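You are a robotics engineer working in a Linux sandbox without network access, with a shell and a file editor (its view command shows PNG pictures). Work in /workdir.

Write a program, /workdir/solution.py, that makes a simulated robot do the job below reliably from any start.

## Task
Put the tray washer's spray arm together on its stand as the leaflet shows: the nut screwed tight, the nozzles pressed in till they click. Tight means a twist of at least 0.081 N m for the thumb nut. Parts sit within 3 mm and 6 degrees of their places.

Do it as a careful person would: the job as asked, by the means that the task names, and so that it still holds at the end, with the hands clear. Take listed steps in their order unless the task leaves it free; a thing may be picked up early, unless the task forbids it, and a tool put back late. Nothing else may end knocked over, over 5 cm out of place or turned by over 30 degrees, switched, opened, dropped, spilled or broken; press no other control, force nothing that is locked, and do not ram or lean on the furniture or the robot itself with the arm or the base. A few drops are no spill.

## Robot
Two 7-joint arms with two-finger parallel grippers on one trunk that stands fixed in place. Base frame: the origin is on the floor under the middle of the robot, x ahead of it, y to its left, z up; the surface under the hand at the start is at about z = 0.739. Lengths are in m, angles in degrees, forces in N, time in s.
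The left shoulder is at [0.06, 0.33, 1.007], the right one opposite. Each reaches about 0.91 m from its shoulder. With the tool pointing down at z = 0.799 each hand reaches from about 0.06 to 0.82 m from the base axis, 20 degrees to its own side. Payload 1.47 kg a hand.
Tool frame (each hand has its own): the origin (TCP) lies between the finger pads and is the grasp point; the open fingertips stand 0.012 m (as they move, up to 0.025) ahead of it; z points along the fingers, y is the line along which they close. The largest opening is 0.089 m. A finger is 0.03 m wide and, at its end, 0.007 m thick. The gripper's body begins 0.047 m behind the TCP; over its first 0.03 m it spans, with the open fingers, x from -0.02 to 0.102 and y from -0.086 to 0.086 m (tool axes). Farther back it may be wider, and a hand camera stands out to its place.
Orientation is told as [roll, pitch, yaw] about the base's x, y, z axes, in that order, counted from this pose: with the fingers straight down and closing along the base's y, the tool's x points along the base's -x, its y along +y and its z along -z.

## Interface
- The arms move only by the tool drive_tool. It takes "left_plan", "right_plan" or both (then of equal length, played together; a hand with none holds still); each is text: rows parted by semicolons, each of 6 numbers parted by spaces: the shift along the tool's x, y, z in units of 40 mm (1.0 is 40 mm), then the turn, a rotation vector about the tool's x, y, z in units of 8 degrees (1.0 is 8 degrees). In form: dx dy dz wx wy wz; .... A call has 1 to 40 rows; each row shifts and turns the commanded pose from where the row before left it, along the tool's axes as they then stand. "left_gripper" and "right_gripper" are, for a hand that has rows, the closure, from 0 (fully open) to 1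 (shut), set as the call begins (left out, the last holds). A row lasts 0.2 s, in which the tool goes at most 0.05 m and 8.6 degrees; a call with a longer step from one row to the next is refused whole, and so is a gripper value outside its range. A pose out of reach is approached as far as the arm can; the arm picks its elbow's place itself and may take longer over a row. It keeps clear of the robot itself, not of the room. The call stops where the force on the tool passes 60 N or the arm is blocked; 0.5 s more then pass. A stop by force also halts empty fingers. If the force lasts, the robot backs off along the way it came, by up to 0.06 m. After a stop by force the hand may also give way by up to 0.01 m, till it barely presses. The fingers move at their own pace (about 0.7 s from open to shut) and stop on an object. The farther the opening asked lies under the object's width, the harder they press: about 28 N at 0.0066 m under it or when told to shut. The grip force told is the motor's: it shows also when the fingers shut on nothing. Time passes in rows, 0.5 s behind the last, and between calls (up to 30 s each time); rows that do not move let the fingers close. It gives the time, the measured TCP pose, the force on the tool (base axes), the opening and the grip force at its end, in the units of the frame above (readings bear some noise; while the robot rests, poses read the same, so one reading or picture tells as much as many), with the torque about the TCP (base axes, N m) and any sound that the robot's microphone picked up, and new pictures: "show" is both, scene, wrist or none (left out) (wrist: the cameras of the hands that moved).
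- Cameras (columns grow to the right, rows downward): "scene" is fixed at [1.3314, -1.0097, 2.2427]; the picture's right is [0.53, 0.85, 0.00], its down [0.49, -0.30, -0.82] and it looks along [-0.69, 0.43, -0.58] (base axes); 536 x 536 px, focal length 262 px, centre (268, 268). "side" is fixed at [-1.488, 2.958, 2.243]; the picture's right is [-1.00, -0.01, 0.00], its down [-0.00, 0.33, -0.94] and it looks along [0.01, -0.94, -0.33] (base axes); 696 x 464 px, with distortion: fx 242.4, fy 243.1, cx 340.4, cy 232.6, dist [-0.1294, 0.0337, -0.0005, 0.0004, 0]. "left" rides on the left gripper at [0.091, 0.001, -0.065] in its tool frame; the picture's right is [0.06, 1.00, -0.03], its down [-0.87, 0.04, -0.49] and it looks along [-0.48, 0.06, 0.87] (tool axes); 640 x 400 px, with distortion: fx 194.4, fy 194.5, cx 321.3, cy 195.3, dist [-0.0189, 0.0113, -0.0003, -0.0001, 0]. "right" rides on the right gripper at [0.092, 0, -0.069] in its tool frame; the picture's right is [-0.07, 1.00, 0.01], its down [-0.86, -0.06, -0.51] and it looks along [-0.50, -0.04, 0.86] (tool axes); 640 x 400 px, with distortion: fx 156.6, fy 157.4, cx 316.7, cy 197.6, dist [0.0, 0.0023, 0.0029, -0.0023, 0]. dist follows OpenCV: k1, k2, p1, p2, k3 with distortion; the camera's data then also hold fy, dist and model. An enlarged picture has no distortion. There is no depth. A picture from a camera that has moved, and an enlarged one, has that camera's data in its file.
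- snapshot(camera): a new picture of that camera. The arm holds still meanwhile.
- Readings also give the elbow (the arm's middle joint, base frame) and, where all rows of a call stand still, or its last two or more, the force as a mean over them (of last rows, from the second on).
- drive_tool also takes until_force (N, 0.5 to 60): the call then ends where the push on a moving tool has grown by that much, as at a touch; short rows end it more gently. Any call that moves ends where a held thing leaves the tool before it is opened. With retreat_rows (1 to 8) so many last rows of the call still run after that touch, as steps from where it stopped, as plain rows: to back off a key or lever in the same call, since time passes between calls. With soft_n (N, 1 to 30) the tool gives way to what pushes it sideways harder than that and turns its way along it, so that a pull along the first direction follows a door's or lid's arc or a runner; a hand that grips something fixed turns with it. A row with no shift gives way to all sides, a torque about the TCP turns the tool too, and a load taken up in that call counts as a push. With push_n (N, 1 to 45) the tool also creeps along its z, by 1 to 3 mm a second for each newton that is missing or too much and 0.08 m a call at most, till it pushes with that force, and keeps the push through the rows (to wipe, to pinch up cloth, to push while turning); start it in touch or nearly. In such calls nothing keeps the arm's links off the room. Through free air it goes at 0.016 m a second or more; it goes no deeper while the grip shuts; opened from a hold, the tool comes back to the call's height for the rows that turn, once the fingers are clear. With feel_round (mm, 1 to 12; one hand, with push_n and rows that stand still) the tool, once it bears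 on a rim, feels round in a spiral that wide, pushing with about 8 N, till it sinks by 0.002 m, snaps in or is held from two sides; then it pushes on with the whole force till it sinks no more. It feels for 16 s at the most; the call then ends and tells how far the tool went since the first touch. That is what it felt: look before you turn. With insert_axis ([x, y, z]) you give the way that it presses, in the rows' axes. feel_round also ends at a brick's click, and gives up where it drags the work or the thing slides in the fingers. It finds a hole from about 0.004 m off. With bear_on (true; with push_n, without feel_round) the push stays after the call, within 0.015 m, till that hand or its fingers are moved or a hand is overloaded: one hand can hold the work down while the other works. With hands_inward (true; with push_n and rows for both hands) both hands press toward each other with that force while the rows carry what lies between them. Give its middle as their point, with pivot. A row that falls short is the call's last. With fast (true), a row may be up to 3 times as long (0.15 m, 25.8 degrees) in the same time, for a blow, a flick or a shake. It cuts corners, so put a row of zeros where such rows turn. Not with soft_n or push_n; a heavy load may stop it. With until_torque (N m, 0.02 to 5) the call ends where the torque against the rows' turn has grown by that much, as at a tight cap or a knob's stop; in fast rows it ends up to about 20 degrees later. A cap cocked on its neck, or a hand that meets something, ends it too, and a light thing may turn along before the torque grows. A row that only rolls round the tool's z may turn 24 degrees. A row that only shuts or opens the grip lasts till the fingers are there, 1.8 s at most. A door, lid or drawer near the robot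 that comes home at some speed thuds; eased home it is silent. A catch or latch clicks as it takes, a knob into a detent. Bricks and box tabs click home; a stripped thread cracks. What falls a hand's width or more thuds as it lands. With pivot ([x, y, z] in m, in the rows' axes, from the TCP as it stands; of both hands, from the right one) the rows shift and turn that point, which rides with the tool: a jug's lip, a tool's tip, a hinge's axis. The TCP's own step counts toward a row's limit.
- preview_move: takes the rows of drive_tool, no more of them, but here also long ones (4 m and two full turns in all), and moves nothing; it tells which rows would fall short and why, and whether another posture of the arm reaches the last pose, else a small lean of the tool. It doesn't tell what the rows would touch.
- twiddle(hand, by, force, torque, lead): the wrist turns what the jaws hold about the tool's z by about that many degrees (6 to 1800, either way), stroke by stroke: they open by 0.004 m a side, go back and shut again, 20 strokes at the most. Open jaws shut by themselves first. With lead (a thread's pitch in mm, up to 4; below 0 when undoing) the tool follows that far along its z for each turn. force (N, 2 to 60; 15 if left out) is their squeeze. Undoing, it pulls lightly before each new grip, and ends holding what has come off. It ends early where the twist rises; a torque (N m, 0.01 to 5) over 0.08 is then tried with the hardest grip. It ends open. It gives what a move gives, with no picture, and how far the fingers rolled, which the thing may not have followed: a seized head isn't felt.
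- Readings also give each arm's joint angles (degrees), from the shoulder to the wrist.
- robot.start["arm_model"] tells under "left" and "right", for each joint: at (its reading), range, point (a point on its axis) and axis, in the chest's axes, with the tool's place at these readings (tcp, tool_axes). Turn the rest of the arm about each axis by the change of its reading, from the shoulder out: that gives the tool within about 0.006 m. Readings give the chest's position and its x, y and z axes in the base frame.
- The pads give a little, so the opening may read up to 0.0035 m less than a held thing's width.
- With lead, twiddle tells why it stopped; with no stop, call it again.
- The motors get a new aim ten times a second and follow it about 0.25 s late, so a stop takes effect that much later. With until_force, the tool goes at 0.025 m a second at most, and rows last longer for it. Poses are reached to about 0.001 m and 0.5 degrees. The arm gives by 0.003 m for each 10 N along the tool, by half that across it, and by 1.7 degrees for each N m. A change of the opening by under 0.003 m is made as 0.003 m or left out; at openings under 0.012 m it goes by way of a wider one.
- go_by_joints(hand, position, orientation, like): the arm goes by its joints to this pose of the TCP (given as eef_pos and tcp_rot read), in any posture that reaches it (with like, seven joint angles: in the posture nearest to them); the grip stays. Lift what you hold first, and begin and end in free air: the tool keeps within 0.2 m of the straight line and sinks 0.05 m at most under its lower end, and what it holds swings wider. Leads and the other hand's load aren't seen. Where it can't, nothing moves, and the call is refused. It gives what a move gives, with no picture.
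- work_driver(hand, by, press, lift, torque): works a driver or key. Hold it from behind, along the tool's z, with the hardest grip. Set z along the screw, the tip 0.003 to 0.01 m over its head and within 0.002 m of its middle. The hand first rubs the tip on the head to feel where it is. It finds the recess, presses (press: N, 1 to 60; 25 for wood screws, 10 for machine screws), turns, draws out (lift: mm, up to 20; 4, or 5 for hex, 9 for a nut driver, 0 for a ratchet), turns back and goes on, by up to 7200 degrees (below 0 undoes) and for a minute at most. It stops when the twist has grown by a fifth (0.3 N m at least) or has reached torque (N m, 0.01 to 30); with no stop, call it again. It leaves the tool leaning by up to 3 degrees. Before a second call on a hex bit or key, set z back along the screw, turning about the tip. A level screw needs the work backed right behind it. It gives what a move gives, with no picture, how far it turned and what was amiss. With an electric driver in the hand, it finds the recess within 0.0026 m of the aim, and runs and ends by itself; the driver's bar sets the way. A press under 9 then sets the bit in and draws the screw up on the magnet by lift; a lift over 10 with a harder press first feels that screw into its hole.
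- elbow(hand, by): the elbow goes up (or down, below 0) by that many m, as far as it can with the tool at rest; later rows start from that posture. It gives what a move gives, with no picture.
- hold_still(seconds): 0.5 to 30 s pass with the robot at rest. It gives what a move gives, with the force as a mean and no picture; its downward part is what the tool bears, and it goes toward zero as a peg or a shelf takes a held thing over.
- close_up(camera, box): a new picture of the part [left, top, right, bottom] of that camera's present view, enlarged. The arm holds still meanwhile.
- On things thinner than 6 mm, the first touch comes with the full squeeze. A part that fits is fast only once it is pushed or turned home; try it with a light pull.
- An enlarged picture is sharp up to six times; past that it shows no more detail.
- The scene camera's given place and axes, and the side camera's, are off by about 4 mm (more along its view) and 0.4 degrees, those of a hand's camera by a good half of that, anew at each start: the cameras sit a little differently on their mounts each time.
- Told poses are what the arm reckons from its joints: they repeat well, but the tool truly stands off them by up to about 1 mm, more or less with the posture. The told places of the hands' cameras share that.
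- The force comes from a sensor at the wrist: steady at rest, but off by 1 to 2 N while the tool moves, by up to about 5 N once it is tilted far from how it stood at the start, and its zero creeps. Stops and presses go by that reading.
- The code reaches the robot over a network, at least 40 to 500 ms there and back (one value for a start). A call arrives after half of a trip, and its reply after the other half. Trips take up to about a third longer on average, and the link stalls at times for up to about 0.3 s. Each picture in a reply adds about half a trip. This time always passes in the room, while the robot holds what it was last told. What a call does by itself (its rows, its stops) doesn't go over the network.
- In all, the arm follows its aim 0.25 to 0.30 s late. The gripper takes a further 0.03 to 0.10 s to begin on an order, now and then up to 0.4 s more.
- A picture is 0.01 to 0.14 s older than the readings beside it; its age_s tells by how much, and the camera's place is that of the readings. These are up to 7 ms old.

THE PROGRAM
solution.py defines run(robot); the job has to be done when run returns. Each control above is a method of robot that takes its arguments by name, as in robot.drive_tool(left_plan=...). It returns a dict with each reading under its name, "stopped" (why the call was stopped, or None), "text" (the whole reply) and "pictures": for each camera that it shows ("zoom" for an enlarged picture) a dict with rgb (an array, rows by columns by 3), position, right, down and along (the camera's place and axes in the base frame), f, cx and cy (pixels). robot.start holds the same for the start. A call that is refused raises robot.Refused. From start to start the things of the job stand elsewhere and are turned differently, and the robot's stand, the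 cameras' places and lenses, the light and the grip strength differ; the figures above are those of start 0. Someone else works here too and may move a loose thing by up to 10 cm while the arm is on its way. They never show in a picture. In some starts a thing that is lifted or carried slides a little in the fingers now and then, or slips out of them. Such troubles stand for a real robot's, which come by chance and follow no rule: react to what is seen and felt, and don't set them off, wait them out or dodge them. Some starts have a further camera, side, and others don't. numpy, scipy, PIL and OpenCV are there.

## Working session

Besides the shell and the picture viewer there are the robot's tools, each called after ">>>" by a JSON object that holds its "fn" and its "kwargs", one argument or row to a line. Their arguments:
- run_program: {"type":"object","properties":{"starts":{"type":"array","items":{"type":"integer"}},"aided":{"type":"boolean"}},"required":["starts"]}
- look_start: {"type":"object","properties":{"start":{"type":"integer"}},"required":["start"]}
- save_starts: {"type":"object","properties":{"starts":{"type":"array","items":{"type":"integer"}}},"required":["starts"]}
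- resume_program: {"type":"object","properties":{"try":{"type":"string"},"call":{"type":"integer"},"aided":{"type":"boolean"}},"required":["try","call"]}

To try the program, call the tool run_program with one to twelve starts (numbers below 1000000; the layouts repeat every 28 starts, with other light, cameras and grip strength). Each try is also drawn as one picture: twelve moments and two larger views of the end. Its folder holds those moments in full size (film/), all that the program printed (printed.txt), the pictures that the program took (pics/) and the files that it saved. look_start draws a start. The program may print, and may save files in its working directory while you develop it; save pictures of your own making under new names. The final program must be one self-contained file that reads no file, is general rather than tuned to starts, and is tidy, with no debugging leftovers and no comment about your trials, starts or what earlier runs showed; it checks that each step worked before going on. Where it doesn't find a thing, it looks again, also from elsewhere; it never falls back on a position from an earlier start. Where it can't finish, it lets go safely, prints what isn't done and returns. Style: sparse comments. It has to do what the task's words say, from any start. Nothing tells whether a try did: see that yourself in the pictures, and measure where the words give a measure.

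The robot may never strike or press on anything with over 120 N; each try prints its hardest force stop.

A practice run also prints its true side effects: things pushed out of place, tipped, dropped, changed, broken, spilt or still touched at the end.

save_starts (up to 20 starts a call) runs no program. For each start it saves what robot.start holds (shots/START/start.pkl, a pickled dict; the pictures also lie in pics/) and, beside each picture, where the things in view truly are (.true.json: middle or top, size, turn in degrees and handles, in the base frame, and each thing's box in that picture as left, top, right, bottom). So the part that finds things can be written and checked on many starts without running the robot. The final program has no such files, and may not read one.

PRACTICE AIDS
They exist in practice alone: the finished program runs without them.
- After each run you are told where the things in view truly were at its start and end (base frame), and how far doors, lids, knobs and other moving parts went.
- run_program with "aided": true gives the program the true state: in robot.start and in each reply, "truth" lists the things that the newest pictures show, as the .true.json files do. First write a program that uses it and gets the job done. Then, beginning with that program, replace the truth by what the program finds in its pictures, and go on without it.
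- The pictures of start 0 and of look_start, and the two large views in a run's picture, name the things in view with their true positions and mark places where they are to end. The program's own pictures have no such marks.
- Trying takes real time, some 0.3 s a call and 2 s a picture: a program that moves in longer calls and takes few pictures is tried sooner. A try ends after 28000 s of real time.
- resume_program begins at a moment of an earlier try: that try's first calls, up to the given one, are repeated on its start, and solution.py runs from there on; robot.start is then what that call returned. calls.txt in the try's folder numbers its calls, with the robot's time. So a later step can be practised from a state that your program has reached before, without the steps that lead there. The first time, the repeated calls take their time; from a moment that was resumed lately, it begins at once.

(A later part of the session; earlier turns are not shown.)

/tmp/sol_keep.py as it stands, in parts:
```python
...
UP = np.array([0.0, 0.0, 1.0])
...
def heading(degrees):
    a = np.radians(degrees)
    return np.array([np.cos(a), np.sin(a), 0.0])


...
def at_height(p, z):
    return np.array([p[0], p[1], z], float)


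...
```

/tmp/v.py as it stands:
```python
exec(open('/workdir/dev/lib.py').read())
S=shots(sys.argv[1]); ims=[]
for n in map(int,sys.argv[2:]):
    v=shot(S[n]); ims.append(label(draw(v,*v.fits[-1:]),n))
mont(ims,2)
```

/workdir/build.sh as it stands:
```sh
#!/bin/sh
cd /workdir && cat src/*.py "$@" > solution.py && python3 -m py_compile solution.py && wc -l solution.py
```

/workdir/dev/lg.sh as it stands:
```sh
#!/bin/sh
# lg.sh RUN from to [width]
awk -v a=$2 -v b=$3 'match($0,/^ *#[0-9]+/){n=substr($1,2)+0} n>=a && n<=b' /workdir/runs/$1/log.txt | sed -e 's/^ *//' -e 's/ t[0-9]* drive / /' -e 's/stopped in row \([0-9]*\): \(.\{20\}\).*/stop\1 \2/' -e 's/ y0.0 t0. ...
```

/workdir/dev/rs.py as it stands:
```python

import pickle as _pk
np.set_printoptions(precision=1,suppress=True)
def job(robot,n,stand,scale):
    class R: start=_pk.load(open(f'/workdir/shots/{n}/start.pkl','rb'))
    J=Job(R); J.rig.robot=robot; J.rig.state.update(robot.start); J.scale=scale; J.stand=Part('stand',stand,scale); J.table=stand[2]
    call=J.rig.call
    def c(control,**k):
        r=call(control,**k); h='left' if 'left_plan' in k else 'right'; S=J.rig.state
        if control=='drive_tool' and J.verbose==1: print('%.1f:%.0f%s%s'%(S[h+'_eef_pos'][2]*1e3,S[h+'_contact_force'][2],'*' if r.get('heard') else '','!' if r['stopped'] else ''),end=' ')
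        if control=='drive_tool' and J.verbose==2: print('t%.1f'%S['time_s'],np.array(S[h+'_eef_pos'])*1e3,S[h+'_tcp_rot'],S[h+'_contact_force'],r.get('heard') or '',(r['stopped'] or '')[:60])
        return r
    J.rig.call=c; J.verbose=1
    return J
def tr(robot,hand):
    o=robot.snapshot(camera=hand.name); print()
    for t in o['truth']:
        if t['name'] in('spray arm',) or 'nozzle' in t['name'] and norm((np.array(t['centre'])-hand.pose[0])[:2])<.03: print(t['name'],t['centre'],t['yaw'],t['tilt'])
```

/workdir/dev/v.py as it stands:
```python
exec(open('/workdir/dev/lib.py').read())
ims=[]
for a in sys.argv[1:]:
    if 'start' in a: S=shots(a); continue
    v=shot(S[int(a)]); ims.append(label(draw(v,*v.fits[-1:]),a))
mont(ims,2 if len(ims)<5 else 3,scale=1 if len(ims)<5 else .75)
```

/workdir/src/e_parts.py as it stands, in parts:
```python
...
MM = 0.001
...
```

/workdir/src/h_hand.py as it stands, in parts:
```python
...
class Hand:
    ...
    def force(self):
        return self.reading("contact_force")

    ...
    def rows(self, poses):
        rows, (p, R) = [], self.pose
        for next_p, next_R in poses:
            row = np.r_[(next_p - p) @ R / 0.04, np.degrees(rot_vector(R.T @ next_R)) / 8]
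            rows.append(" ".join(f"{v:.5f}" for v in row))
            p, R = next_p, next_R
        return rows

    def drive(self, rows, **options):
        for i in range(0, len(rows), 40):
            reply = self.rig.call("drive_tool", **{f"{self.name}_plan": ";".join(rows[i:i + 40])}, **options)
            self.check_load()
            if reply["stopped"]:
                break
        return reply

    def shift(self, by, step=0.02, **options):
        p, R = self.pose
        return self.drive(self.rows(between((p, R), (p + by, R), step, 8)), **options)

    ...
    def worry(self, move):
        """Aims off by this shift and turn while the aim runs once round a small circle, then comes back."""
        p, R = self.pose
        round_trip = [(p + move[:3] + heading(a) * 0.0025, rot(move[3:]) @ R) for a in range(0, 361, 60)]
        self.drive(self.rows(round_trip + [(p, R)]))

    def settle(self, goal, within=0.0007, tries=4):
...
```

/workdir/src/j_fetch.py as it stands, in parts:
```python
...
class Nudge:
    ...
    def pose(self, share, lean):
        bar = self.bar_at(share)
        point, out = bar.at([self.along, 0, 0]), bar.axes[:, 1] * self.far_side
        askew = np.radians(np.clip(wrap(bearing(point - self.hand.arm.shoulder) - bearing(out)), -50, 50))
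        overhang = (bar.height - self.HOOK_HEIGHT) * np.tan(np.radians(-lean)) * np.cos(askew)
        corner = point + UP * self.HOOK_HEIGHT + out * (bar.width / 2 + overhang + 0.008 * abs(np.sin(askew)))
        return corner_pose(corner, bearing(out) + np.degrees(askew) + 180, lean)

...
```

```bash
cd /workdir; dev/lg.sh 033_start4 206 230 120 | grep -v 'over\|go_by\|travel\|^> check\|^= fetch'; dev/lg.sh 027_start0 209 226 120 | grep -v 'over\|go_by\|travel\|^> check\|^= fetch'; python3 dev/v.py 033_start4 $(dev/lg.sh 033_start4 206 230 | grep -A1 '> aim_at_s' | grep -o '^#[0-9]*' | tr -d '#') 236
```

```text
#206 close_up l
fit <blue [692.7 266 766.8] err[-0.3 0 -1.2] tt0> q0.59 
fit <blue [692.7 266 766.8] err[-0.3 0 -1.2] tt0> q0.59 
= confirm <blue [692.7 266 766.8] err[-0.3 0 -1.2] tt0> 
> close_on left <blue [692.7 266 766.8] err[-0.3 0 -1.2] tt0> ([692.7 266 792.1] y-105 l0)
#207 l  p[692.6 266.1 821.9] r[-0 0 -105] F[-0.6 -0.5 0] w32.1 T0.0 
#208 l until_force=6 p[692 266.2 792] r[-0 0 -105] F[-0.3 -0.5 0.1] w32.1 T0.0 
#209 l gripper=1 p[692 266.1 792.3] r[-0 0 -105] F[-0.5 -0.5 0.5] w18.0 T0.0 
#210 l  p[691.5 266.4 847.1] r[-0 0 -105] F[-0.5 -0.4 -0.1] w18.0 T0.0 
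> present left ((0, <blue [615.9 -31.1 822.6] y40.1 t0.0>)) .
#211 close_up l
fit <blue [691.3 266.4 822.1] y75.0 t0.0 err[-0.7 0.4 -0.9] tt0> q0.58 
fit <blue [691.3 266.5 822.3] y75.0 t0.3 err[-0.7 0.5 -0.7] tt0> q0.58 
> aim_at_socket left <blue [615.9 -31.1 822.6] y40.1 t0.0>
#215 close_up l
fit <bar [653.2 0 810.1] y40.1 t0.0 err[0.2 0 -0.9] tt0> q0.68 
fit <bar [654.3 1.5 812.6] y40.6 t0.0 err[1.3 1.5 1.6] tt0> q0.69 
= aim_at_socket <blue [617.7 -29.8 825.1] y40.1 t0.0> 
#216 close_up l
fit <blue [615.9 -31.5 856.4] y40.1 t0.5 err[-0.1 0.5 -0.6] tt1> q0.61 
fit <blue [615.9 -31.4 856.5] y40.1 t0.5 err[-0.1 0.6 -0.5] tt1> q0.59 
#217 l  p[617.3 -28.9 863.8] r[0 0 -140] F[-0.5 -0.4 -0.1] w18.0 T0.01 
#218 l  p[618.4 -29.5 864.9] r[0 0 -140] F[-0.5 -0.3 0.1] w18.0 T0.01 
= present (<blue [615.9 -31.1 822.6] y40.1 t0.0>, ([618.1 -29.6 850.6] y-140 l0)) 
> press left [0.6181 -0.0297 0.8263] 21
#219 l until_force=5 p[618.3 -30.9 857] r[0 0 -140] F[0 -0.1 1.7] w18.0 T0.0 stop6 the force on the too
#220 l  p[617.6 -30.3 856.5] r[0 0 -140] F[-0.8 -1.5 3.9] w18.0 T-0.01 
#221 l  p[618 -30.6 856.3] r[0 -0 -140] F[-1.4 -0.6 7.7] w18.0 T0.01 
#222 l  p[618.5 -31.4 856.4] r[0 0 -140] F[-1.4 -1.2 10.8] w18.0 T0.0 
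#223 l  p[618.2 -31.1 856.3] r[0 0 -140] F[-1.1 -1.5 14.3] w18.0 T0.01 
#224 l  p[618 -31.1 856.2] r[0 0 -140] F[-1.5 -1.3 17.2] w18.0 T0.0 
#225 l  p[616.6 -32.5 853.8] r[0 -0 -140] F[-2 -4.7 16.9] w18.0 T-0.02 
#226 l  p[613.7 -34.1 849.6] r[-0 -0 -140] F[-3.8 -5.7 16.7] w18.0 T-0.06 
#227 l  p[611 -34.1 844.3] r[0 0 -140] F[-3.8 -5.8 13.1] w18.0 T-0.05 
#228 l  p[610.7 -33.7 844.4] r[-0 0 -140] F[-2.9 -4.3 9.7] w18.0 T-0.04 
#229 l  p[610.8 -33.8 844.5] r[-0 0 -140] F[-3.9 -2.8 6.3] w18.0 T0.01 
#230 l  p[610.9 -33.4 844.9] r[0 -0 -140] F[-3.3 -1.6 1.9] w17.7 T0.03 
#209 close_up l
fit <blue [545.6 -173.9 813.6] y-75.1 t0.1 err[-0.4 -0.9 0.6] tt0> q0.68 
fit <blue [545.6 -173.9 813.6] y-75.1 t0.3 err[-0.4 -0.9 0.6] tt0> q0.65 
> aim_at_socket left <blue [746.9 44 814.3] y140.3 t0.0>
#212 close_up l
fit <bar [710.4 74.4 802] y140.2 t0.0 err[0.4 -0.6 0] tt0> q0.73 
fit <bar [710.7 74.1 802.2] y140.3 t0.6 err[0.7 -0.9 0.2] tt0> q0.76 
= aim_at_socket <blue [747.2 43.8 815] y140.2 t0.0> 
#213 close_up l
fit <blue [746.9 44.2 844.3] y-24.8 t0.5 err[0.9 -0.8 0.3] tt1> q0.60 
fit <blue [747 44.1 844.5] y-24.8 t0.6 err[1 -0.9 0.5] tt1> q0.57 
#214 l  p[746.8 43.4 856.7] r[-0 10 155] F[-0.1 -0.2 -0.5] w17.5 T0.03 
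#215 l  p[747.9 45.3 858.5] r[0 10 155] F[-0.4 -0.2 -0.3] w17.5 T0.02 
= present (<blue [746.9 44 814.3] y140.3 t0.0>, ([747.9 44.9 844.1] y155 l-10)) 
> press left [0.7474 0.0441 0.8165] 21
#216 l until_force=5 p[748.7 45.1 851.5] r[-0 11 155] F[0.1 0.1 0.8] w17.5 T0.01 stop7 the force on the too
#217 l  p[748.3 44.9 851.2] r[0 10 156] F[0.5 0.2 2.8] w17.5 T0.02 
#218 l  p[748.3 44.9 850.8] r[0 10 155] F[-3.2 1.3 6.7] w17.5 T0.03 
#219 l  p[748.3 44.7 850.7] r[-0 10 155] F[-3.3 1.1 9.6] w17.5 T0.03 
#220 l  p[748.3 45.3 850.6] r[0 11 155] F[-2.9 1.4 12.3] w17.5 T0.02 
#221 l  p[748.6 45.4 850.5] r[0 11 155] F[-1.3 1.1 14.5] w17.5 T0.02 
#222 l  p[748.5 44.9 850.6] r[-0 11 155] F[-2 1 16.4] w17.5 T0.02 
#223 l  p[748.7 44.5 850.2] r[0 10 155] F[-2 0.9 19.1] w17.5 T0.02 
#224 l  p[749 44.3 849.2] r[0 11 155] F[-1.2 -0.2 21.2] w17.5 T0.02 
#225 l  p[748.5 44.5 848.9] r[-0 10 155] F[-0.1 -0.7 16.4] w17.5 T0.01 
#226 l  p[748.4 45.3 848.8] r[0 10 155] F[-0.1 -0.2 13.2] w17.5 T0.01 
```

View /workdir/pics/a.png

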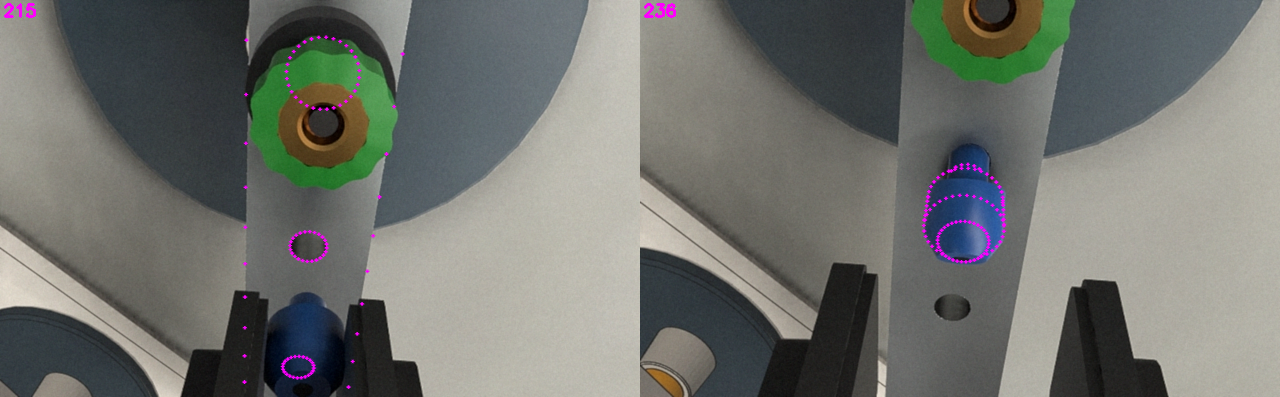

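```bash
cd /workdir && cat > dev/e1.py <<'EOF'
def run(robot):
    J=job(robot,4,[.653,0,.748],1.0); J.verbose=0; h=J.hands[0]
    p0,R=h.pose; c=np.array([.6163,-.0309,.8625]); out=heading(220.1); ac=np.cross(UP,out)
    for o,t in ((0,0),(-1.5,0),(1.5,0),(-2.2,0),(2.2,0),(-3,0),(3,0),(-3.8,0),(3.8,0),(0,0),(0,2),(0,-.7),(0,2.7)):
        aim=c+out*o*MM+ac*t*MM; h.settle((aim,R),.0005); h.shift(-UP*.016,.003,until_force=3)
        def s(): d=(h.pose[0]-c)*1e3; return '%.1f %.1f z%.1f F%.0f,%.0f'%(d@out,d@ac,d[2],h.force@out,h.force[2])
        while h.force[2]<3: h.drive(h.rows([(at_height(aim,h.pose[0][2]-.002),R)]))
        a=s(); h.worry(np.zeros(6)); print(o,t,'|',a,'|',s()); h.shift(UP*.014,.004)
    tr(robot,h)
EOF
./build.sh dev/rs.py dev/e1.py
```

```text
1870 solution.py
```

>>> {"fn": "resume_program", "kwargs": {
  "try": "033_start4",
  "call": 218,
  "aided": true
}}

```text
start 4: the program ran to its end; ended at 515 s after 106 calls; force stops 0; side effects: wj nozzle2 is still touched; picture: runs/036_start4/film.png
truly, at the start (base frame, m): spindle stand middle [0.652, 0.0, 0.796], turned 81.0 degrees; yellow bearing ring middle [0.652, -0.304, 0.753], turned 35.0 degrees; black bearing ring middle [0.558, -0.26, 0.753], turned 81.0 degrees; spray arm middle [0.794, -0.283, 0.758], turned 84.0 degrees; red nozzle middle [0.678, 0.218, 0.768], turned 4.0 degrees; blue nozzle middle [0.744, 0.25, 0.768], turned 114.0 degrees; blue nozzle middle [0.693, 0.266, 0.768], turned 19.0 degrees; blue nozzle middle [0.664, 0.171, 0.768], turned 126.0 degrees; blue nozzle middle [0.73, 0.203, 0.768], turned -21.0 degrees; red nozzle middle [0.715, 0.155, 0.768], turned -90.0 degrees; thumb nut middle [0.566, 0.128, 0.755], turned 98.0 degrees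; leaflet middle [0.405, 0.083, 0.883], turned 84.0 degrees; citric acid box middle [0.345, -0.497, 0.772], turned 119.0 degrees
truly, at the end (base frame, m): spindle stand middle [0.653, 0.0, 0.796], turned 81.0 degrees; yellow bearing ring middle [0.653, 0.0, 0.796], turned 57.0 degrees; black bearing ring middle [0.653, 0.0, 0.826], turned 86.0 degrees; spray arm middle [0.653, -0.001, 0.811], turned 25.0 degrees; blue nozzle middle [0.618, -0.033, 0.843], turned -2.0 degrees; blue nozzle middle [0.664, 0.171, 0.768], turned 126.0 degrees; thumb nut middle [0.653, 0.0, 0.839], turned -96.0 degrees; leaflet middle [0.405, 0.083, 0.883], turned 84.0 degrees; nozzle holder middle [0.704, 0.211, 0.756], turned 73.0 degrees; citric acid box middle [0.345, -0.497, 0.772], turned 119.0 degrees
0 0 | 0.2 0.2 z-9.1 F3,5 | 0.2 0.1 z-10.0 F3,3
-1.5 0 | -0.3 0.4 z-7.2 F3,4 | -0.2 0.3 z-7.5 F3,4
1.5 0 | 2.1 0.5 z-6.3 F2,4 | 1.4 0.4 z-6.3 F1,4
-2.2 0 | -1.5 -0.2 z-6.0 F2,5 | -2.7 -0.1 z-5.8 F1,5
2.2 0 | 2.7 0.2 z-6.3 F1,3 | 2.0 0.2 z-6.2 F1,4
-3 0 | -2.6 0.1 z-6.2 F1,5 | -3.3 1.0 z-5.9 F1,4
3 0 | 3.1 -0.0 z-6.4 F2,3 | 2.3 -0.4 z-6.4 F1,3
-3.8 0 | -3.1 0.5 z-6.2 F2,4 | -3.7 1.0 z-6.2 F1,4
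3.8 0 | 4.1 -0.1 z-6.4 F2,3 | 3.3 0.4 z-6.6 F1,4
0 0 | 0.4 0.3 z-6.5 F2,4 | -0.5 0.7 z-6.3 F1,3
0 2 | 0.5 1.9 z-6.3 F2,5 | -0.7 2.3 z-6.5 F1,5
0 -0.7 | 0.8 -0.3 z-6.5 F2,5 | -0.7 0.2 z-6.5 F1,5
0 2.7 | 0.7 3.0 z-6.3 F1,4 | 0.5 3.8 z-6.4 F1,4

spray arm [0.653, -0.001, 0.811] 25.0 0
blue nozzle [0.618, -0.033, 0.843] -2.0 0
```

```bash
cd /workdir && wc -l src/*.py && cat build.sh
```

```text
  109 src/a_geom.py
   60 src/b_kin.py
  116 src/c_view.py
   56 src/d_fit.py
  144 src/e_parts.py
  105 src/f_find.py
   92 src/g_leaflet.py
  283 src/h_hand.py
  253 src/i_bench.py
  228 src/j_fetch.py
  397 src/k_job.py
 1843 total
#!/bin/sh
cd /workdir && cat src/*.py "$@" > solution.py && python3 -m py_compile solution.py && wc -l solution.py
```

```bash
cd /workdir && cat src/k_job.py
```

```text
# ---------------------------------------------------------------- the job

TIGHT = 0.105
GRIPPED_PRESS, HARDEST_PRESS = 19, 49
BAR_SAG = 0.075


class Job(Fetcher):
    def on_stand(self, kind):
        return next(part for part in self.mounted if part.kind == kind)

    def spindle_seat(self, name):
        return Part(name, self.mounted[-1].top if self.mounted else self.stand.at([0, 0, COLLAR]), self.scale)

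    def socket_seat(self, name, socket):
        bar = self.on_stand("bar")
        return Part(name, bar.at([socket, 0, HEIGHT["bar"] - STEM]), self.scale, bar.axes)

    def bar_seats(self):
        """The ways the bar may point, rated by the room that they leave and the reach to its outer sockets."""
        def reach(point):
            nozzle = Part("red", point, self.scale)
            return cheapest([(-lean / 10, grasp_pose(nozzle, yaw, lean))
                             for yaw in range(0, 360, 30) for lean in (0, -10, -20, -30, -40)],
                            lambda pose: hand.strain([pose], fixed, self.table, 0.03))[0]

        waiting = [part for part in self.loose if part.kind != "bar"]
        nozzles = [part.foot for part in waiting if part.kind == "nozzle"] or [self.stand.foot]
        hand = min(self.hands, key=lambda hand: norm(np.median(nozzles, 0) - hand.arm.shoulder))
        fixed, seats = self.obstacles(self.stand, *self.mounted, *self.loose), []
        for yaw in range(0, 180, 10):
            seat = self.spindle_seat("bar").moved(rotation=turn(UP, yaw))
            gap = part_gap(seat, fixed)
            if gap > 0:
                shade = part_gap(seat, balls([at_height(part.foot, seat.middle[2]) for part in waiting], 0.0))
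                seats.append((4 * ramp(gap, 0.05, 0) + 8 * ramp(shade, 0.07, 0.02)
                              + min(8, max(reach(seat.at([x, 0, STEM])) for x in SOCKETS[::5])), seat))
        if not seats:
            raise Trouble("there is no room for the bar on the stand")
        least = min(cost for cost, _ in seats)
        return [(cost - least, seat) for cost, seat in seats]

    # ---- measuring at the stand

    def check_grip(self, hand):
        """Measures how the part sits in the fingers, where it may have slid."""
        p, R = hand.pose
        part, pads = hand.holding(), p + R[:, 2] * 0.017
        near = part.at(grid([-60, 110], [-25, 25], [20]) * [np.sign(part.axes[:, 0] @ R[:, 0]), 1, 1])
        view = hand.look(near if part.kind == "bar" else part.skin(9))
        fits = [fit_part([view], part, [R[:, 0] * reach, R[:, 1] * 0.001, R[:, 2] * reach], turns, about=pads)
                for reach, turns in ((0.003, []), (0.008, [R[:, 1] * 0.25]))]
        seen, quality = fits[fits[1][1] > fits[0][1] + 0.04]
        if quality > 0.25:
            hand.hold(seen)

    def centred(self, part):
        return part.moved(at_height(self.stand.foot - part.foot, 0))

    def aim_at_spindle(self, hand, seat):
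        rise = self.sight_stand(hand)
        return self.centred(seat).moved(UP * rise)

    def aim_at_socket(self, hand, seat):
        bar = self.on_stand("bar")
        along = (seat.foot - bar.foot) @ bar.axes
        view = self.unblocked(hand.look(seat.at(grid([-62, 62], [-30, 30], [STEM]))), hand, self.mounted[2:])
        turned, _ = fit_part([view], bar, level(0.001), [UP * 0.15])
        seen, quality = fit_part([view], turned, level(0.002), [UP * 0.015], about=seat.middle)
        if quality < 0.25:
            raise Trouble("the bar is not seen on its stand")
        self.note_bar(turned)
        return Part(seat.name, seen.foot + seen.axes @ along, self.scale, turned.axes)

    def note_bar(self, bar):
        self.note_stand(self.stand.foot, bearing(bar.axes[:, 0] @ self.on_stand("bar").axes))

    def sight_bar(self, hand, bar):
        """The bar on the spindle, however it has turned; None if it is not seen there."""
        view = self.unblocked(hand.look(bar.skin(30)), hand, self.mounted[2:])
        best = (None, 0.36)
        for yaw in sorted(range(-80, 91, 10), key=abs):
            if best[1] < 0.5:
                best = best_fit([best, fit_part([view], bar.moved(rotation=turn(UP, yaw)), np.eye(3) * 0.003, [UP * 0.1])])
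        return best[0]

    def find_bar(self, hand=None):
        """Measures how the bar stands, from where this hand is or else from over the stand; gives the hand."""
        seen = hand and self.sight_bar(hand, self.on_stand("bar"))
        if not seen:
            hand = self.go_and_look(self.stand.top)
            seen = self.sight_bar(hand, self.aim_at_spindle(hand, self.on_stand("bar")))
        if not seen:
            raise Trouble("the bar is not seen on its stand")
        self.note_bar(seen)
        return hand

    def rise_over(self, hand, seat):
        """How far over this seat a picture shows its part; infinite if it is not there."""
        if seat.kind == "bar":
            seen = self.sight_bar(hand, seat)
            return seen.foot[2] - seat.foot[2] if seen else np.inf
        view = hand.look(seat.skin(18))
        seen, quality = fit_part([view], seat.moved(UP * 0.004), [UP * 0.008, view.pose[1][:, 1] * 0.002],
                                 above=STEM - 0.1 if seat.kind == "nozzle" else -1)
        return seen.foot[2] - seat.foot[2] if quality > 0.25 and coloured(view, seen) else np.inf

    # ---- stacking on the spindle

    def present(self, hand, seats, aim):
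        """Brings the held part just over one of its seats; gives that seat and the pose at which it would be home."""
        self.check_grip(hand)
        _, choice = self.choose_setting(hand, hand.held, seats)
        if choice is None:
            self.put_down(hand)
            raise Trouble(f"the {seats[0][1]} has to be gripped anew")
        seat, pose = choice
        self.bring(hand, self.over(seat, pose))
        seen = aim(hand, seat)
        self.check_grip(hand)
        home = set_pose(hand.held, seen.foot, tool_yaw(pose))
        if norm((home[0] - hand.pose[0])[:2]) > 0.008:
            hand.shift(at_height(home[0] - hand.pose[0], 0))
        hand.settle(raised(home, self.entry(seat) + 0.004))
        return seat, home

    def lower(self, hand, height):
        """Lowers the held part till it rests, giving way sideways; gives whether the TCP got down to this height."""
        rest = hand.force
        for _ in range(4):
            hand.shift(UP * min(height - 0.007 - hand.pose[0][2], -0.001), 0.003, until_force=6)
            if hand.pose[0][2] <= height:
                return True
            for _ in range(3):
                hand.shift(at_height(np.clip(0.3 * (hand.force - rest), -1, 1), -2) * MM)
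            if (hand.force - rest)[2] > 4 and hand.pose[0][2] > height:
                hand.drive([STILL] * 2, feel_round=4, push_n=9, insert_axis=(-hand.pose[1][2]).tolist())
            hand.shift(UP * max(0.0, (hand.force - rest)[2]) * 0.6 * MM)
        return False

    def thread(self, name, again):
        seats = self.bar_seats() if name == "bar" else [(0, self.spindle_seat(name))]
        seat = seats[0][1]
        slack = self.entry(seat) - 0.0035 if seat.kind == "nut" else 0.0035

        def in_place(hand):
            return self.rise_over(hand, self.aim_at_spindle(hand, seat)) < slack + 0.004

        if not again or self.in_sight(name) or not in_place(self.go_and_look(self.stand.top)):
            hand = self.fetch(name, seats)
            seat, home = self.present(hand, seats, self.aim_at_spindle)
            if not self.lower(hand, home[0][2] + slack):
                raise Trouble(f"the {seat} does not go down the spindle")
            self.let_go(hand, self.entry(seat) + 0.035)
            if seat.kind == "nut" and not in_place(hand):
                raise Trouble("the nut is not seen on the spindle")
        self.mounted.append(self.centred(seat))
        if again and name == "bar":
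            self.find_bar(self.last_goal[0])

    # ---- the nut

    def plan_strokes(self, nut):
        """The hand, lean, middle yaw and span of the longest easy stroke round the nut."""
        def strain(option):
            hand, lean, middle, span = option
            poses = [grasp_pose(nut, middle + span * k / 6, lean) for k in (3, -3, 2, -2, 1, -1, 0)]
            return hand.strain(poses + [raised(poses[-1], HOVER)], obstacles, self.table, nut.width + PLAY)

        obstacles, options = self.obstacles(self.stand, *self.mounted), []
        for hand, lean, span, aside in itertools.product(self.hands, range(0, -41, -6), (220, 180, 130, 96, 72, 48),
                                                         (0, -30, 30)):
            yaw = bearing(nut.foot - hand.arm.shoulder) + 180 + aside
            pose = grasp_pose(nut, yaw, lean)
            options.append((400 / span - lean / 10 + hand.effort(pose) / 2 + self.misgiving(hand, pose),
                            (hand, lean, yaw, span)))
        _, choice = cheapest(options, strain)
        if choice is None:
            raise Trouble("no hand can turn the nut")
        return choice

    def stroke(self, hand, nut, span, idle):
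        """Grips the nut, turns it clockwise till it binds and on in small steps; gives the twist that it bore."""
        hand.grip(0)
        if abs(hand.opening - nut.width) > 0.005:
            hand.grip(nut.width + 0.01)
            raise Trouble("the fingers missed the nut")
        twists = [idle]
        if not span or hand.swing(nut.foot, -span, 7.5, until_torque=0.08)["stopped"]:
            for count in range(12):
                hand.swing(nut.foot, -2, 2)
                twists.append(hand.twist(nut.foot))
                last = np.array(twists[-3:]) - idle
                if last[-1] > 1.6 * TIGHT or last.min() > 1.2 * TIGHT or count > 2 and last.max() < 0.025:
                    break
        hand.grip(nut.width + 0.01)
        return max(twists) - hand.twist(nut.foot)

    def tighten(self, again):
        if again:
            self.find_bar()
        nut = self.on_stand("nut")
        hand, lean, middle, span = self.plan_strokes(nut)
        hand.grip(nut.width + 0.01)
        self.bring(hand, raised(grasp_pose(nut, middle, lean), HOVER))
        nut = self.aim_at_spindle(hand, nut)
        rise = self.rise_over(hand, nut)
        if rise == np.inf:
            raise Trouble("the nut is not seen on the spindle")
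        for height in (0.03, 0):
            hand.settle(raised(grasp_pose(nut, middle, lean), height), 0.001)
        idle = hand.twist(nut.foot)
        tight = rise < 0.003 and self.stroke(hand, nut, 0, idle) > TIGHT
        for _ in range(3600 // span):
            if not tight:
                hand.swing(nut.foot, span / 2 - wrap(tool_yaw(hand.pose) - middle), 18, fast=True)
                hand.settle(grasp_pose(nut, middle + span / 2, lean), 0.0015, tries=2)
                tight = self.stroke(hand, nut, span, idle) > TIGHT
        hand.swing(nut.foot, wrap(middle - tool_yaw(hand.pose)), 8)
        hand.shift(UP * HOVER)
        if not tight or self.rise_over(hand, self.aim_at_spindle(hand, self.on_stand("nut"))) > 0.003:
            raise Trouble("the nut is not screwed home")
        self.find_bar(hand)

    # ---- the nozzles

    def press(self, hand, mouth, limit):
        """Presses toward this socket's mouth till it clicks, then eases off; gives how far the nozzle sank.

        The bar sags and spins freely and the arm bends under load, so each short step steers the tool back.
        Harder pushes are brief, since the arm will not stay bent that far, and circle so that the stem does not jam.
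        """
        def push():
            return (hand.force - rest)[2]

        def step(down):
            p, sideways = hand.pose[0], (hand.force - rest) @ outward
            goal = p - UP * down + across * ((start - p) @ across) + outward * np.clip(0.25 * sideways, -1.5, 1.5) * MM
            hand.drive(hand.rows([(goal, R)]))
            return np.r_[goal - hand.pose[0], rot_vector(R @ hand.pose[1].T)]

        def sunk():
            return start[2] - hand.pose[0][2] - BAR_SAG * norm(lever)

        def resists():
            return self.rig.clicks == clicks and sunk() < 0.0145

        (start, R), rest, clicks = hand.pose, hand.force, self.rig.clicks
        lever = at_height(mouth - self.stand.foot, 0)
        outward, across, bend = unit(lever), np.cross(UP, unit(lever)), np.zeros(6)
        hand.shift(-UP * (0.012 + BAR_SAG * norm(lever)), 0.003, until_force=5)
        while resists() and push() < GRIPPED_PRESS and norm(bend[:3]) < 0.022:
            bend += step(0.003)
        give = bend / max(push() - 2, 10)
        for force in range(GRIPPED_PRESS, limit + 1, 5):
            if resists() and sunk() > 0.005:
                hand.worry(give * np.clip(force - push(), 0, 0.045 / norm(give[:3])))
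        depth = sunk()
        for _ in range(20):
            if push() > 4:
                step(-0.004)
        hand.shift(UP * (0.001 + 0.4 * BAR_SAG * norm(lever)))
        return depth

    def sight_nozzle(self, hand, seat):
        seen = self.sight(hand, seat.moved(UP * 0.004))
        return seen if seen and norm((seen.foot - seat.foot)[:2]) < 0.009 else None

    def insert(self, name, socket):
        hand = self.fetch(name, [(0, self.socket_seat(name, socket))])
        self.present(hand, [(0, self.socket_seat(name, socket))], self.aim_at_socket)
        clicks = self.rig.clicks
        sunk = self.press(hand, hand.holding().foot, GRIPPED_PRESS)
        if self.rig.clicks == clicks and sunk < 0.0065:
            raise Trouble(f"the {hand.held} missed its socket")
        self.let_go(hand, 0.05)
        return hand

    def plan_touch(self, hand, point, directions, obstacles):
        """The easiest (cost, pose) that has the shut fingertips at this point."""
        poses = [(lean, corner_pose(point, yaw, lean)) for yaw in directions for lean in (0, -10, -20, -30, -40)]
        return cheapest([(hand.effort(pose) / 2 - lean / 7 + self.misgiving(hand, pose), pose) for lean, pose in poses],
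                        lambda pose: hand.strain([pose, raised(pose, 0.04)], obstacles, self.table, 0))

    def plan_push(self, seat, socket):
        """The hand and pose that press a nozzle, and a pose over the bar's far half at which the other hand keeps
        the stand from tipping, if that is needed and can be done."""
        bar, plans = self.on_stand("bar"), []
        for hand in self.hands:
            cost, pose = self.plan_touch(hand, seat.top, yaws(seat), self.obstacles(self.stand, *self.mounted))
            extra, stop = 0, None
            if pose and abs(socket) == SOCKETS[-1]:
                point = bar.at([-np.sign(socket) * np.mean(SOCKETS[-2:]), 0, HEIGHT["bar"] + 4])
                extra, stop = self.plan_touch(self.other(hand), point, yaws(bar) + 90,
                                              np.vstack([self.obstacles(self.stand, bar), hand.solid(pose)]))
            plans.append((cost + min(extra / 3, 6), (hand, pose, stop)))
        return min(plans, key=lambda plan: plan[0])[1]

    def push_home(self, name, socket):
        """Presses a nozzle that stands in its socket with the shut fingertips."""
        seat = self.socket_seat(name, socket)
        hand, pose, stop = self.plan_push(seat, socket)
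        if pose is None:
            raise Trouble(f"no hand can press the {seat}")
        hand.grip(0.03)
        self.bring(hand, raised(pose, 0.04))
        seen = self.sight_nozzle(hand, seat)
        if not seen:
            raise Trouble(f"the {seat} does not stand in its socket")
        hand.grip(0)
        helper = self.other(hand)
        if stop:
            helper.grip(0)
            self.travel(helper, raised(stop, 0.04))
            helper.settle(raised(stop, 0.025), 0.001)
            helper.shift(stop[0] - helper.pose[0], 0.004, until_force=4)
        hand.settle((pose[0] + at_height(seen.foot - seat.foot, 0.013), pose[1]), 0.001)
        self.press(hand, seen.top, HARDEST_PRESS)
        for used in [hand, helper] if stop else [hand]:
            used.shift(UP * 0.04)
            used.grip(0.03)
        return hand

    def press_in(self, name, socket, again):
        clicks = self.rig.clicks
        empty = not again or self.find_bar().held
        seat = self.socket_seat(name, socket)
        if empty or not self.sight_nozzle(self.go_and_look(seat.top), seat):
            hand = self.insert(name, socket)
        if self.rig.clicks == clicks:
            hand = self.push_home(name, socket)
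        if self.rig.clicks == clicks:
            raise Trouble(f"a {name} nozzle did not click")
        self.mounted.append(self.socket_seat(name, socket))
        self.find_bar(hand)

    def steps(self):
        rings, order, colours = self.read_leaflet()
        for name in (rings[0], "bar", rings[1], "green"):
            yield f"putting on the {self.lying_at(name, UP)}", partial(self.thread, name)
        yield "screwing the nut tight", self.tighten
        for name in order:
            for socket, colour in sorted(zip(SOCKETS, colours), key=lambda pair: abs(pair[0])):
                if colour == name:
                    yield f"pressing in a {name} nozzle", partial(self.press_in, name, socket)
        yield "trying the nut once more", self.tighten

    def back_off(self):
        """After a trouble, lifts the working hand clear and notes the pose that did not work out."""
        hand, pose = self.last_goal
        self.failed.append((hand, pose))
        if norm((pose[0] - hand.pose[0])[:2]) < 0.03 and hand.pose[0][2] < pose[0][2] - 0.005:
            hand.shift(UP * (pose[0][2] - hand.pose[0][2]), 0.004, until_force=15)

    def persist(self, step):
        self.failed, self.berth = [], BERTH
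        for attempt in itertools.count():
            try:
                if attempt:
                    self.back_off()
                if attempt in (2, 4) and self.last_goal[0].held:
                    self.put_down(self.last_goal[0])
                return step(attempt > 0)
            except Trouble as trouble:
                if attempt == 5 or isinstance(trouble, Missing):
                    raise

    def withdraw(self):
        for hand in sorted(self.hands, key=lambda hand: not hand.held):
            with suppress(Trouble):
                if hand.held:
                    self.back_off()
                    self.put_down(hand)
            with suppress(Trouble):
                if hand.held:
                    hand.shift(-UP * 0.2, 0.005, until_force=4)
                    self.let_go(hand, 0.08)
                self.park(hand)

    def assemble(self):
        to_do = [("the whole assembly", None)]
        try:
            self.explore()
            to_do = list(self.steps())
            while to_do:
                self.persist(to_do[0][1])
                to_do.pop(0)
            print("The spray arm is assembled.")
        except Trouble as trouble:
            print(f"Stopped: {trouble}. Not done: {', '.join(what for what, _ in to_do)}.")
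        self.withdraw()


def run(robot):
    Job(robot).assemble()
```

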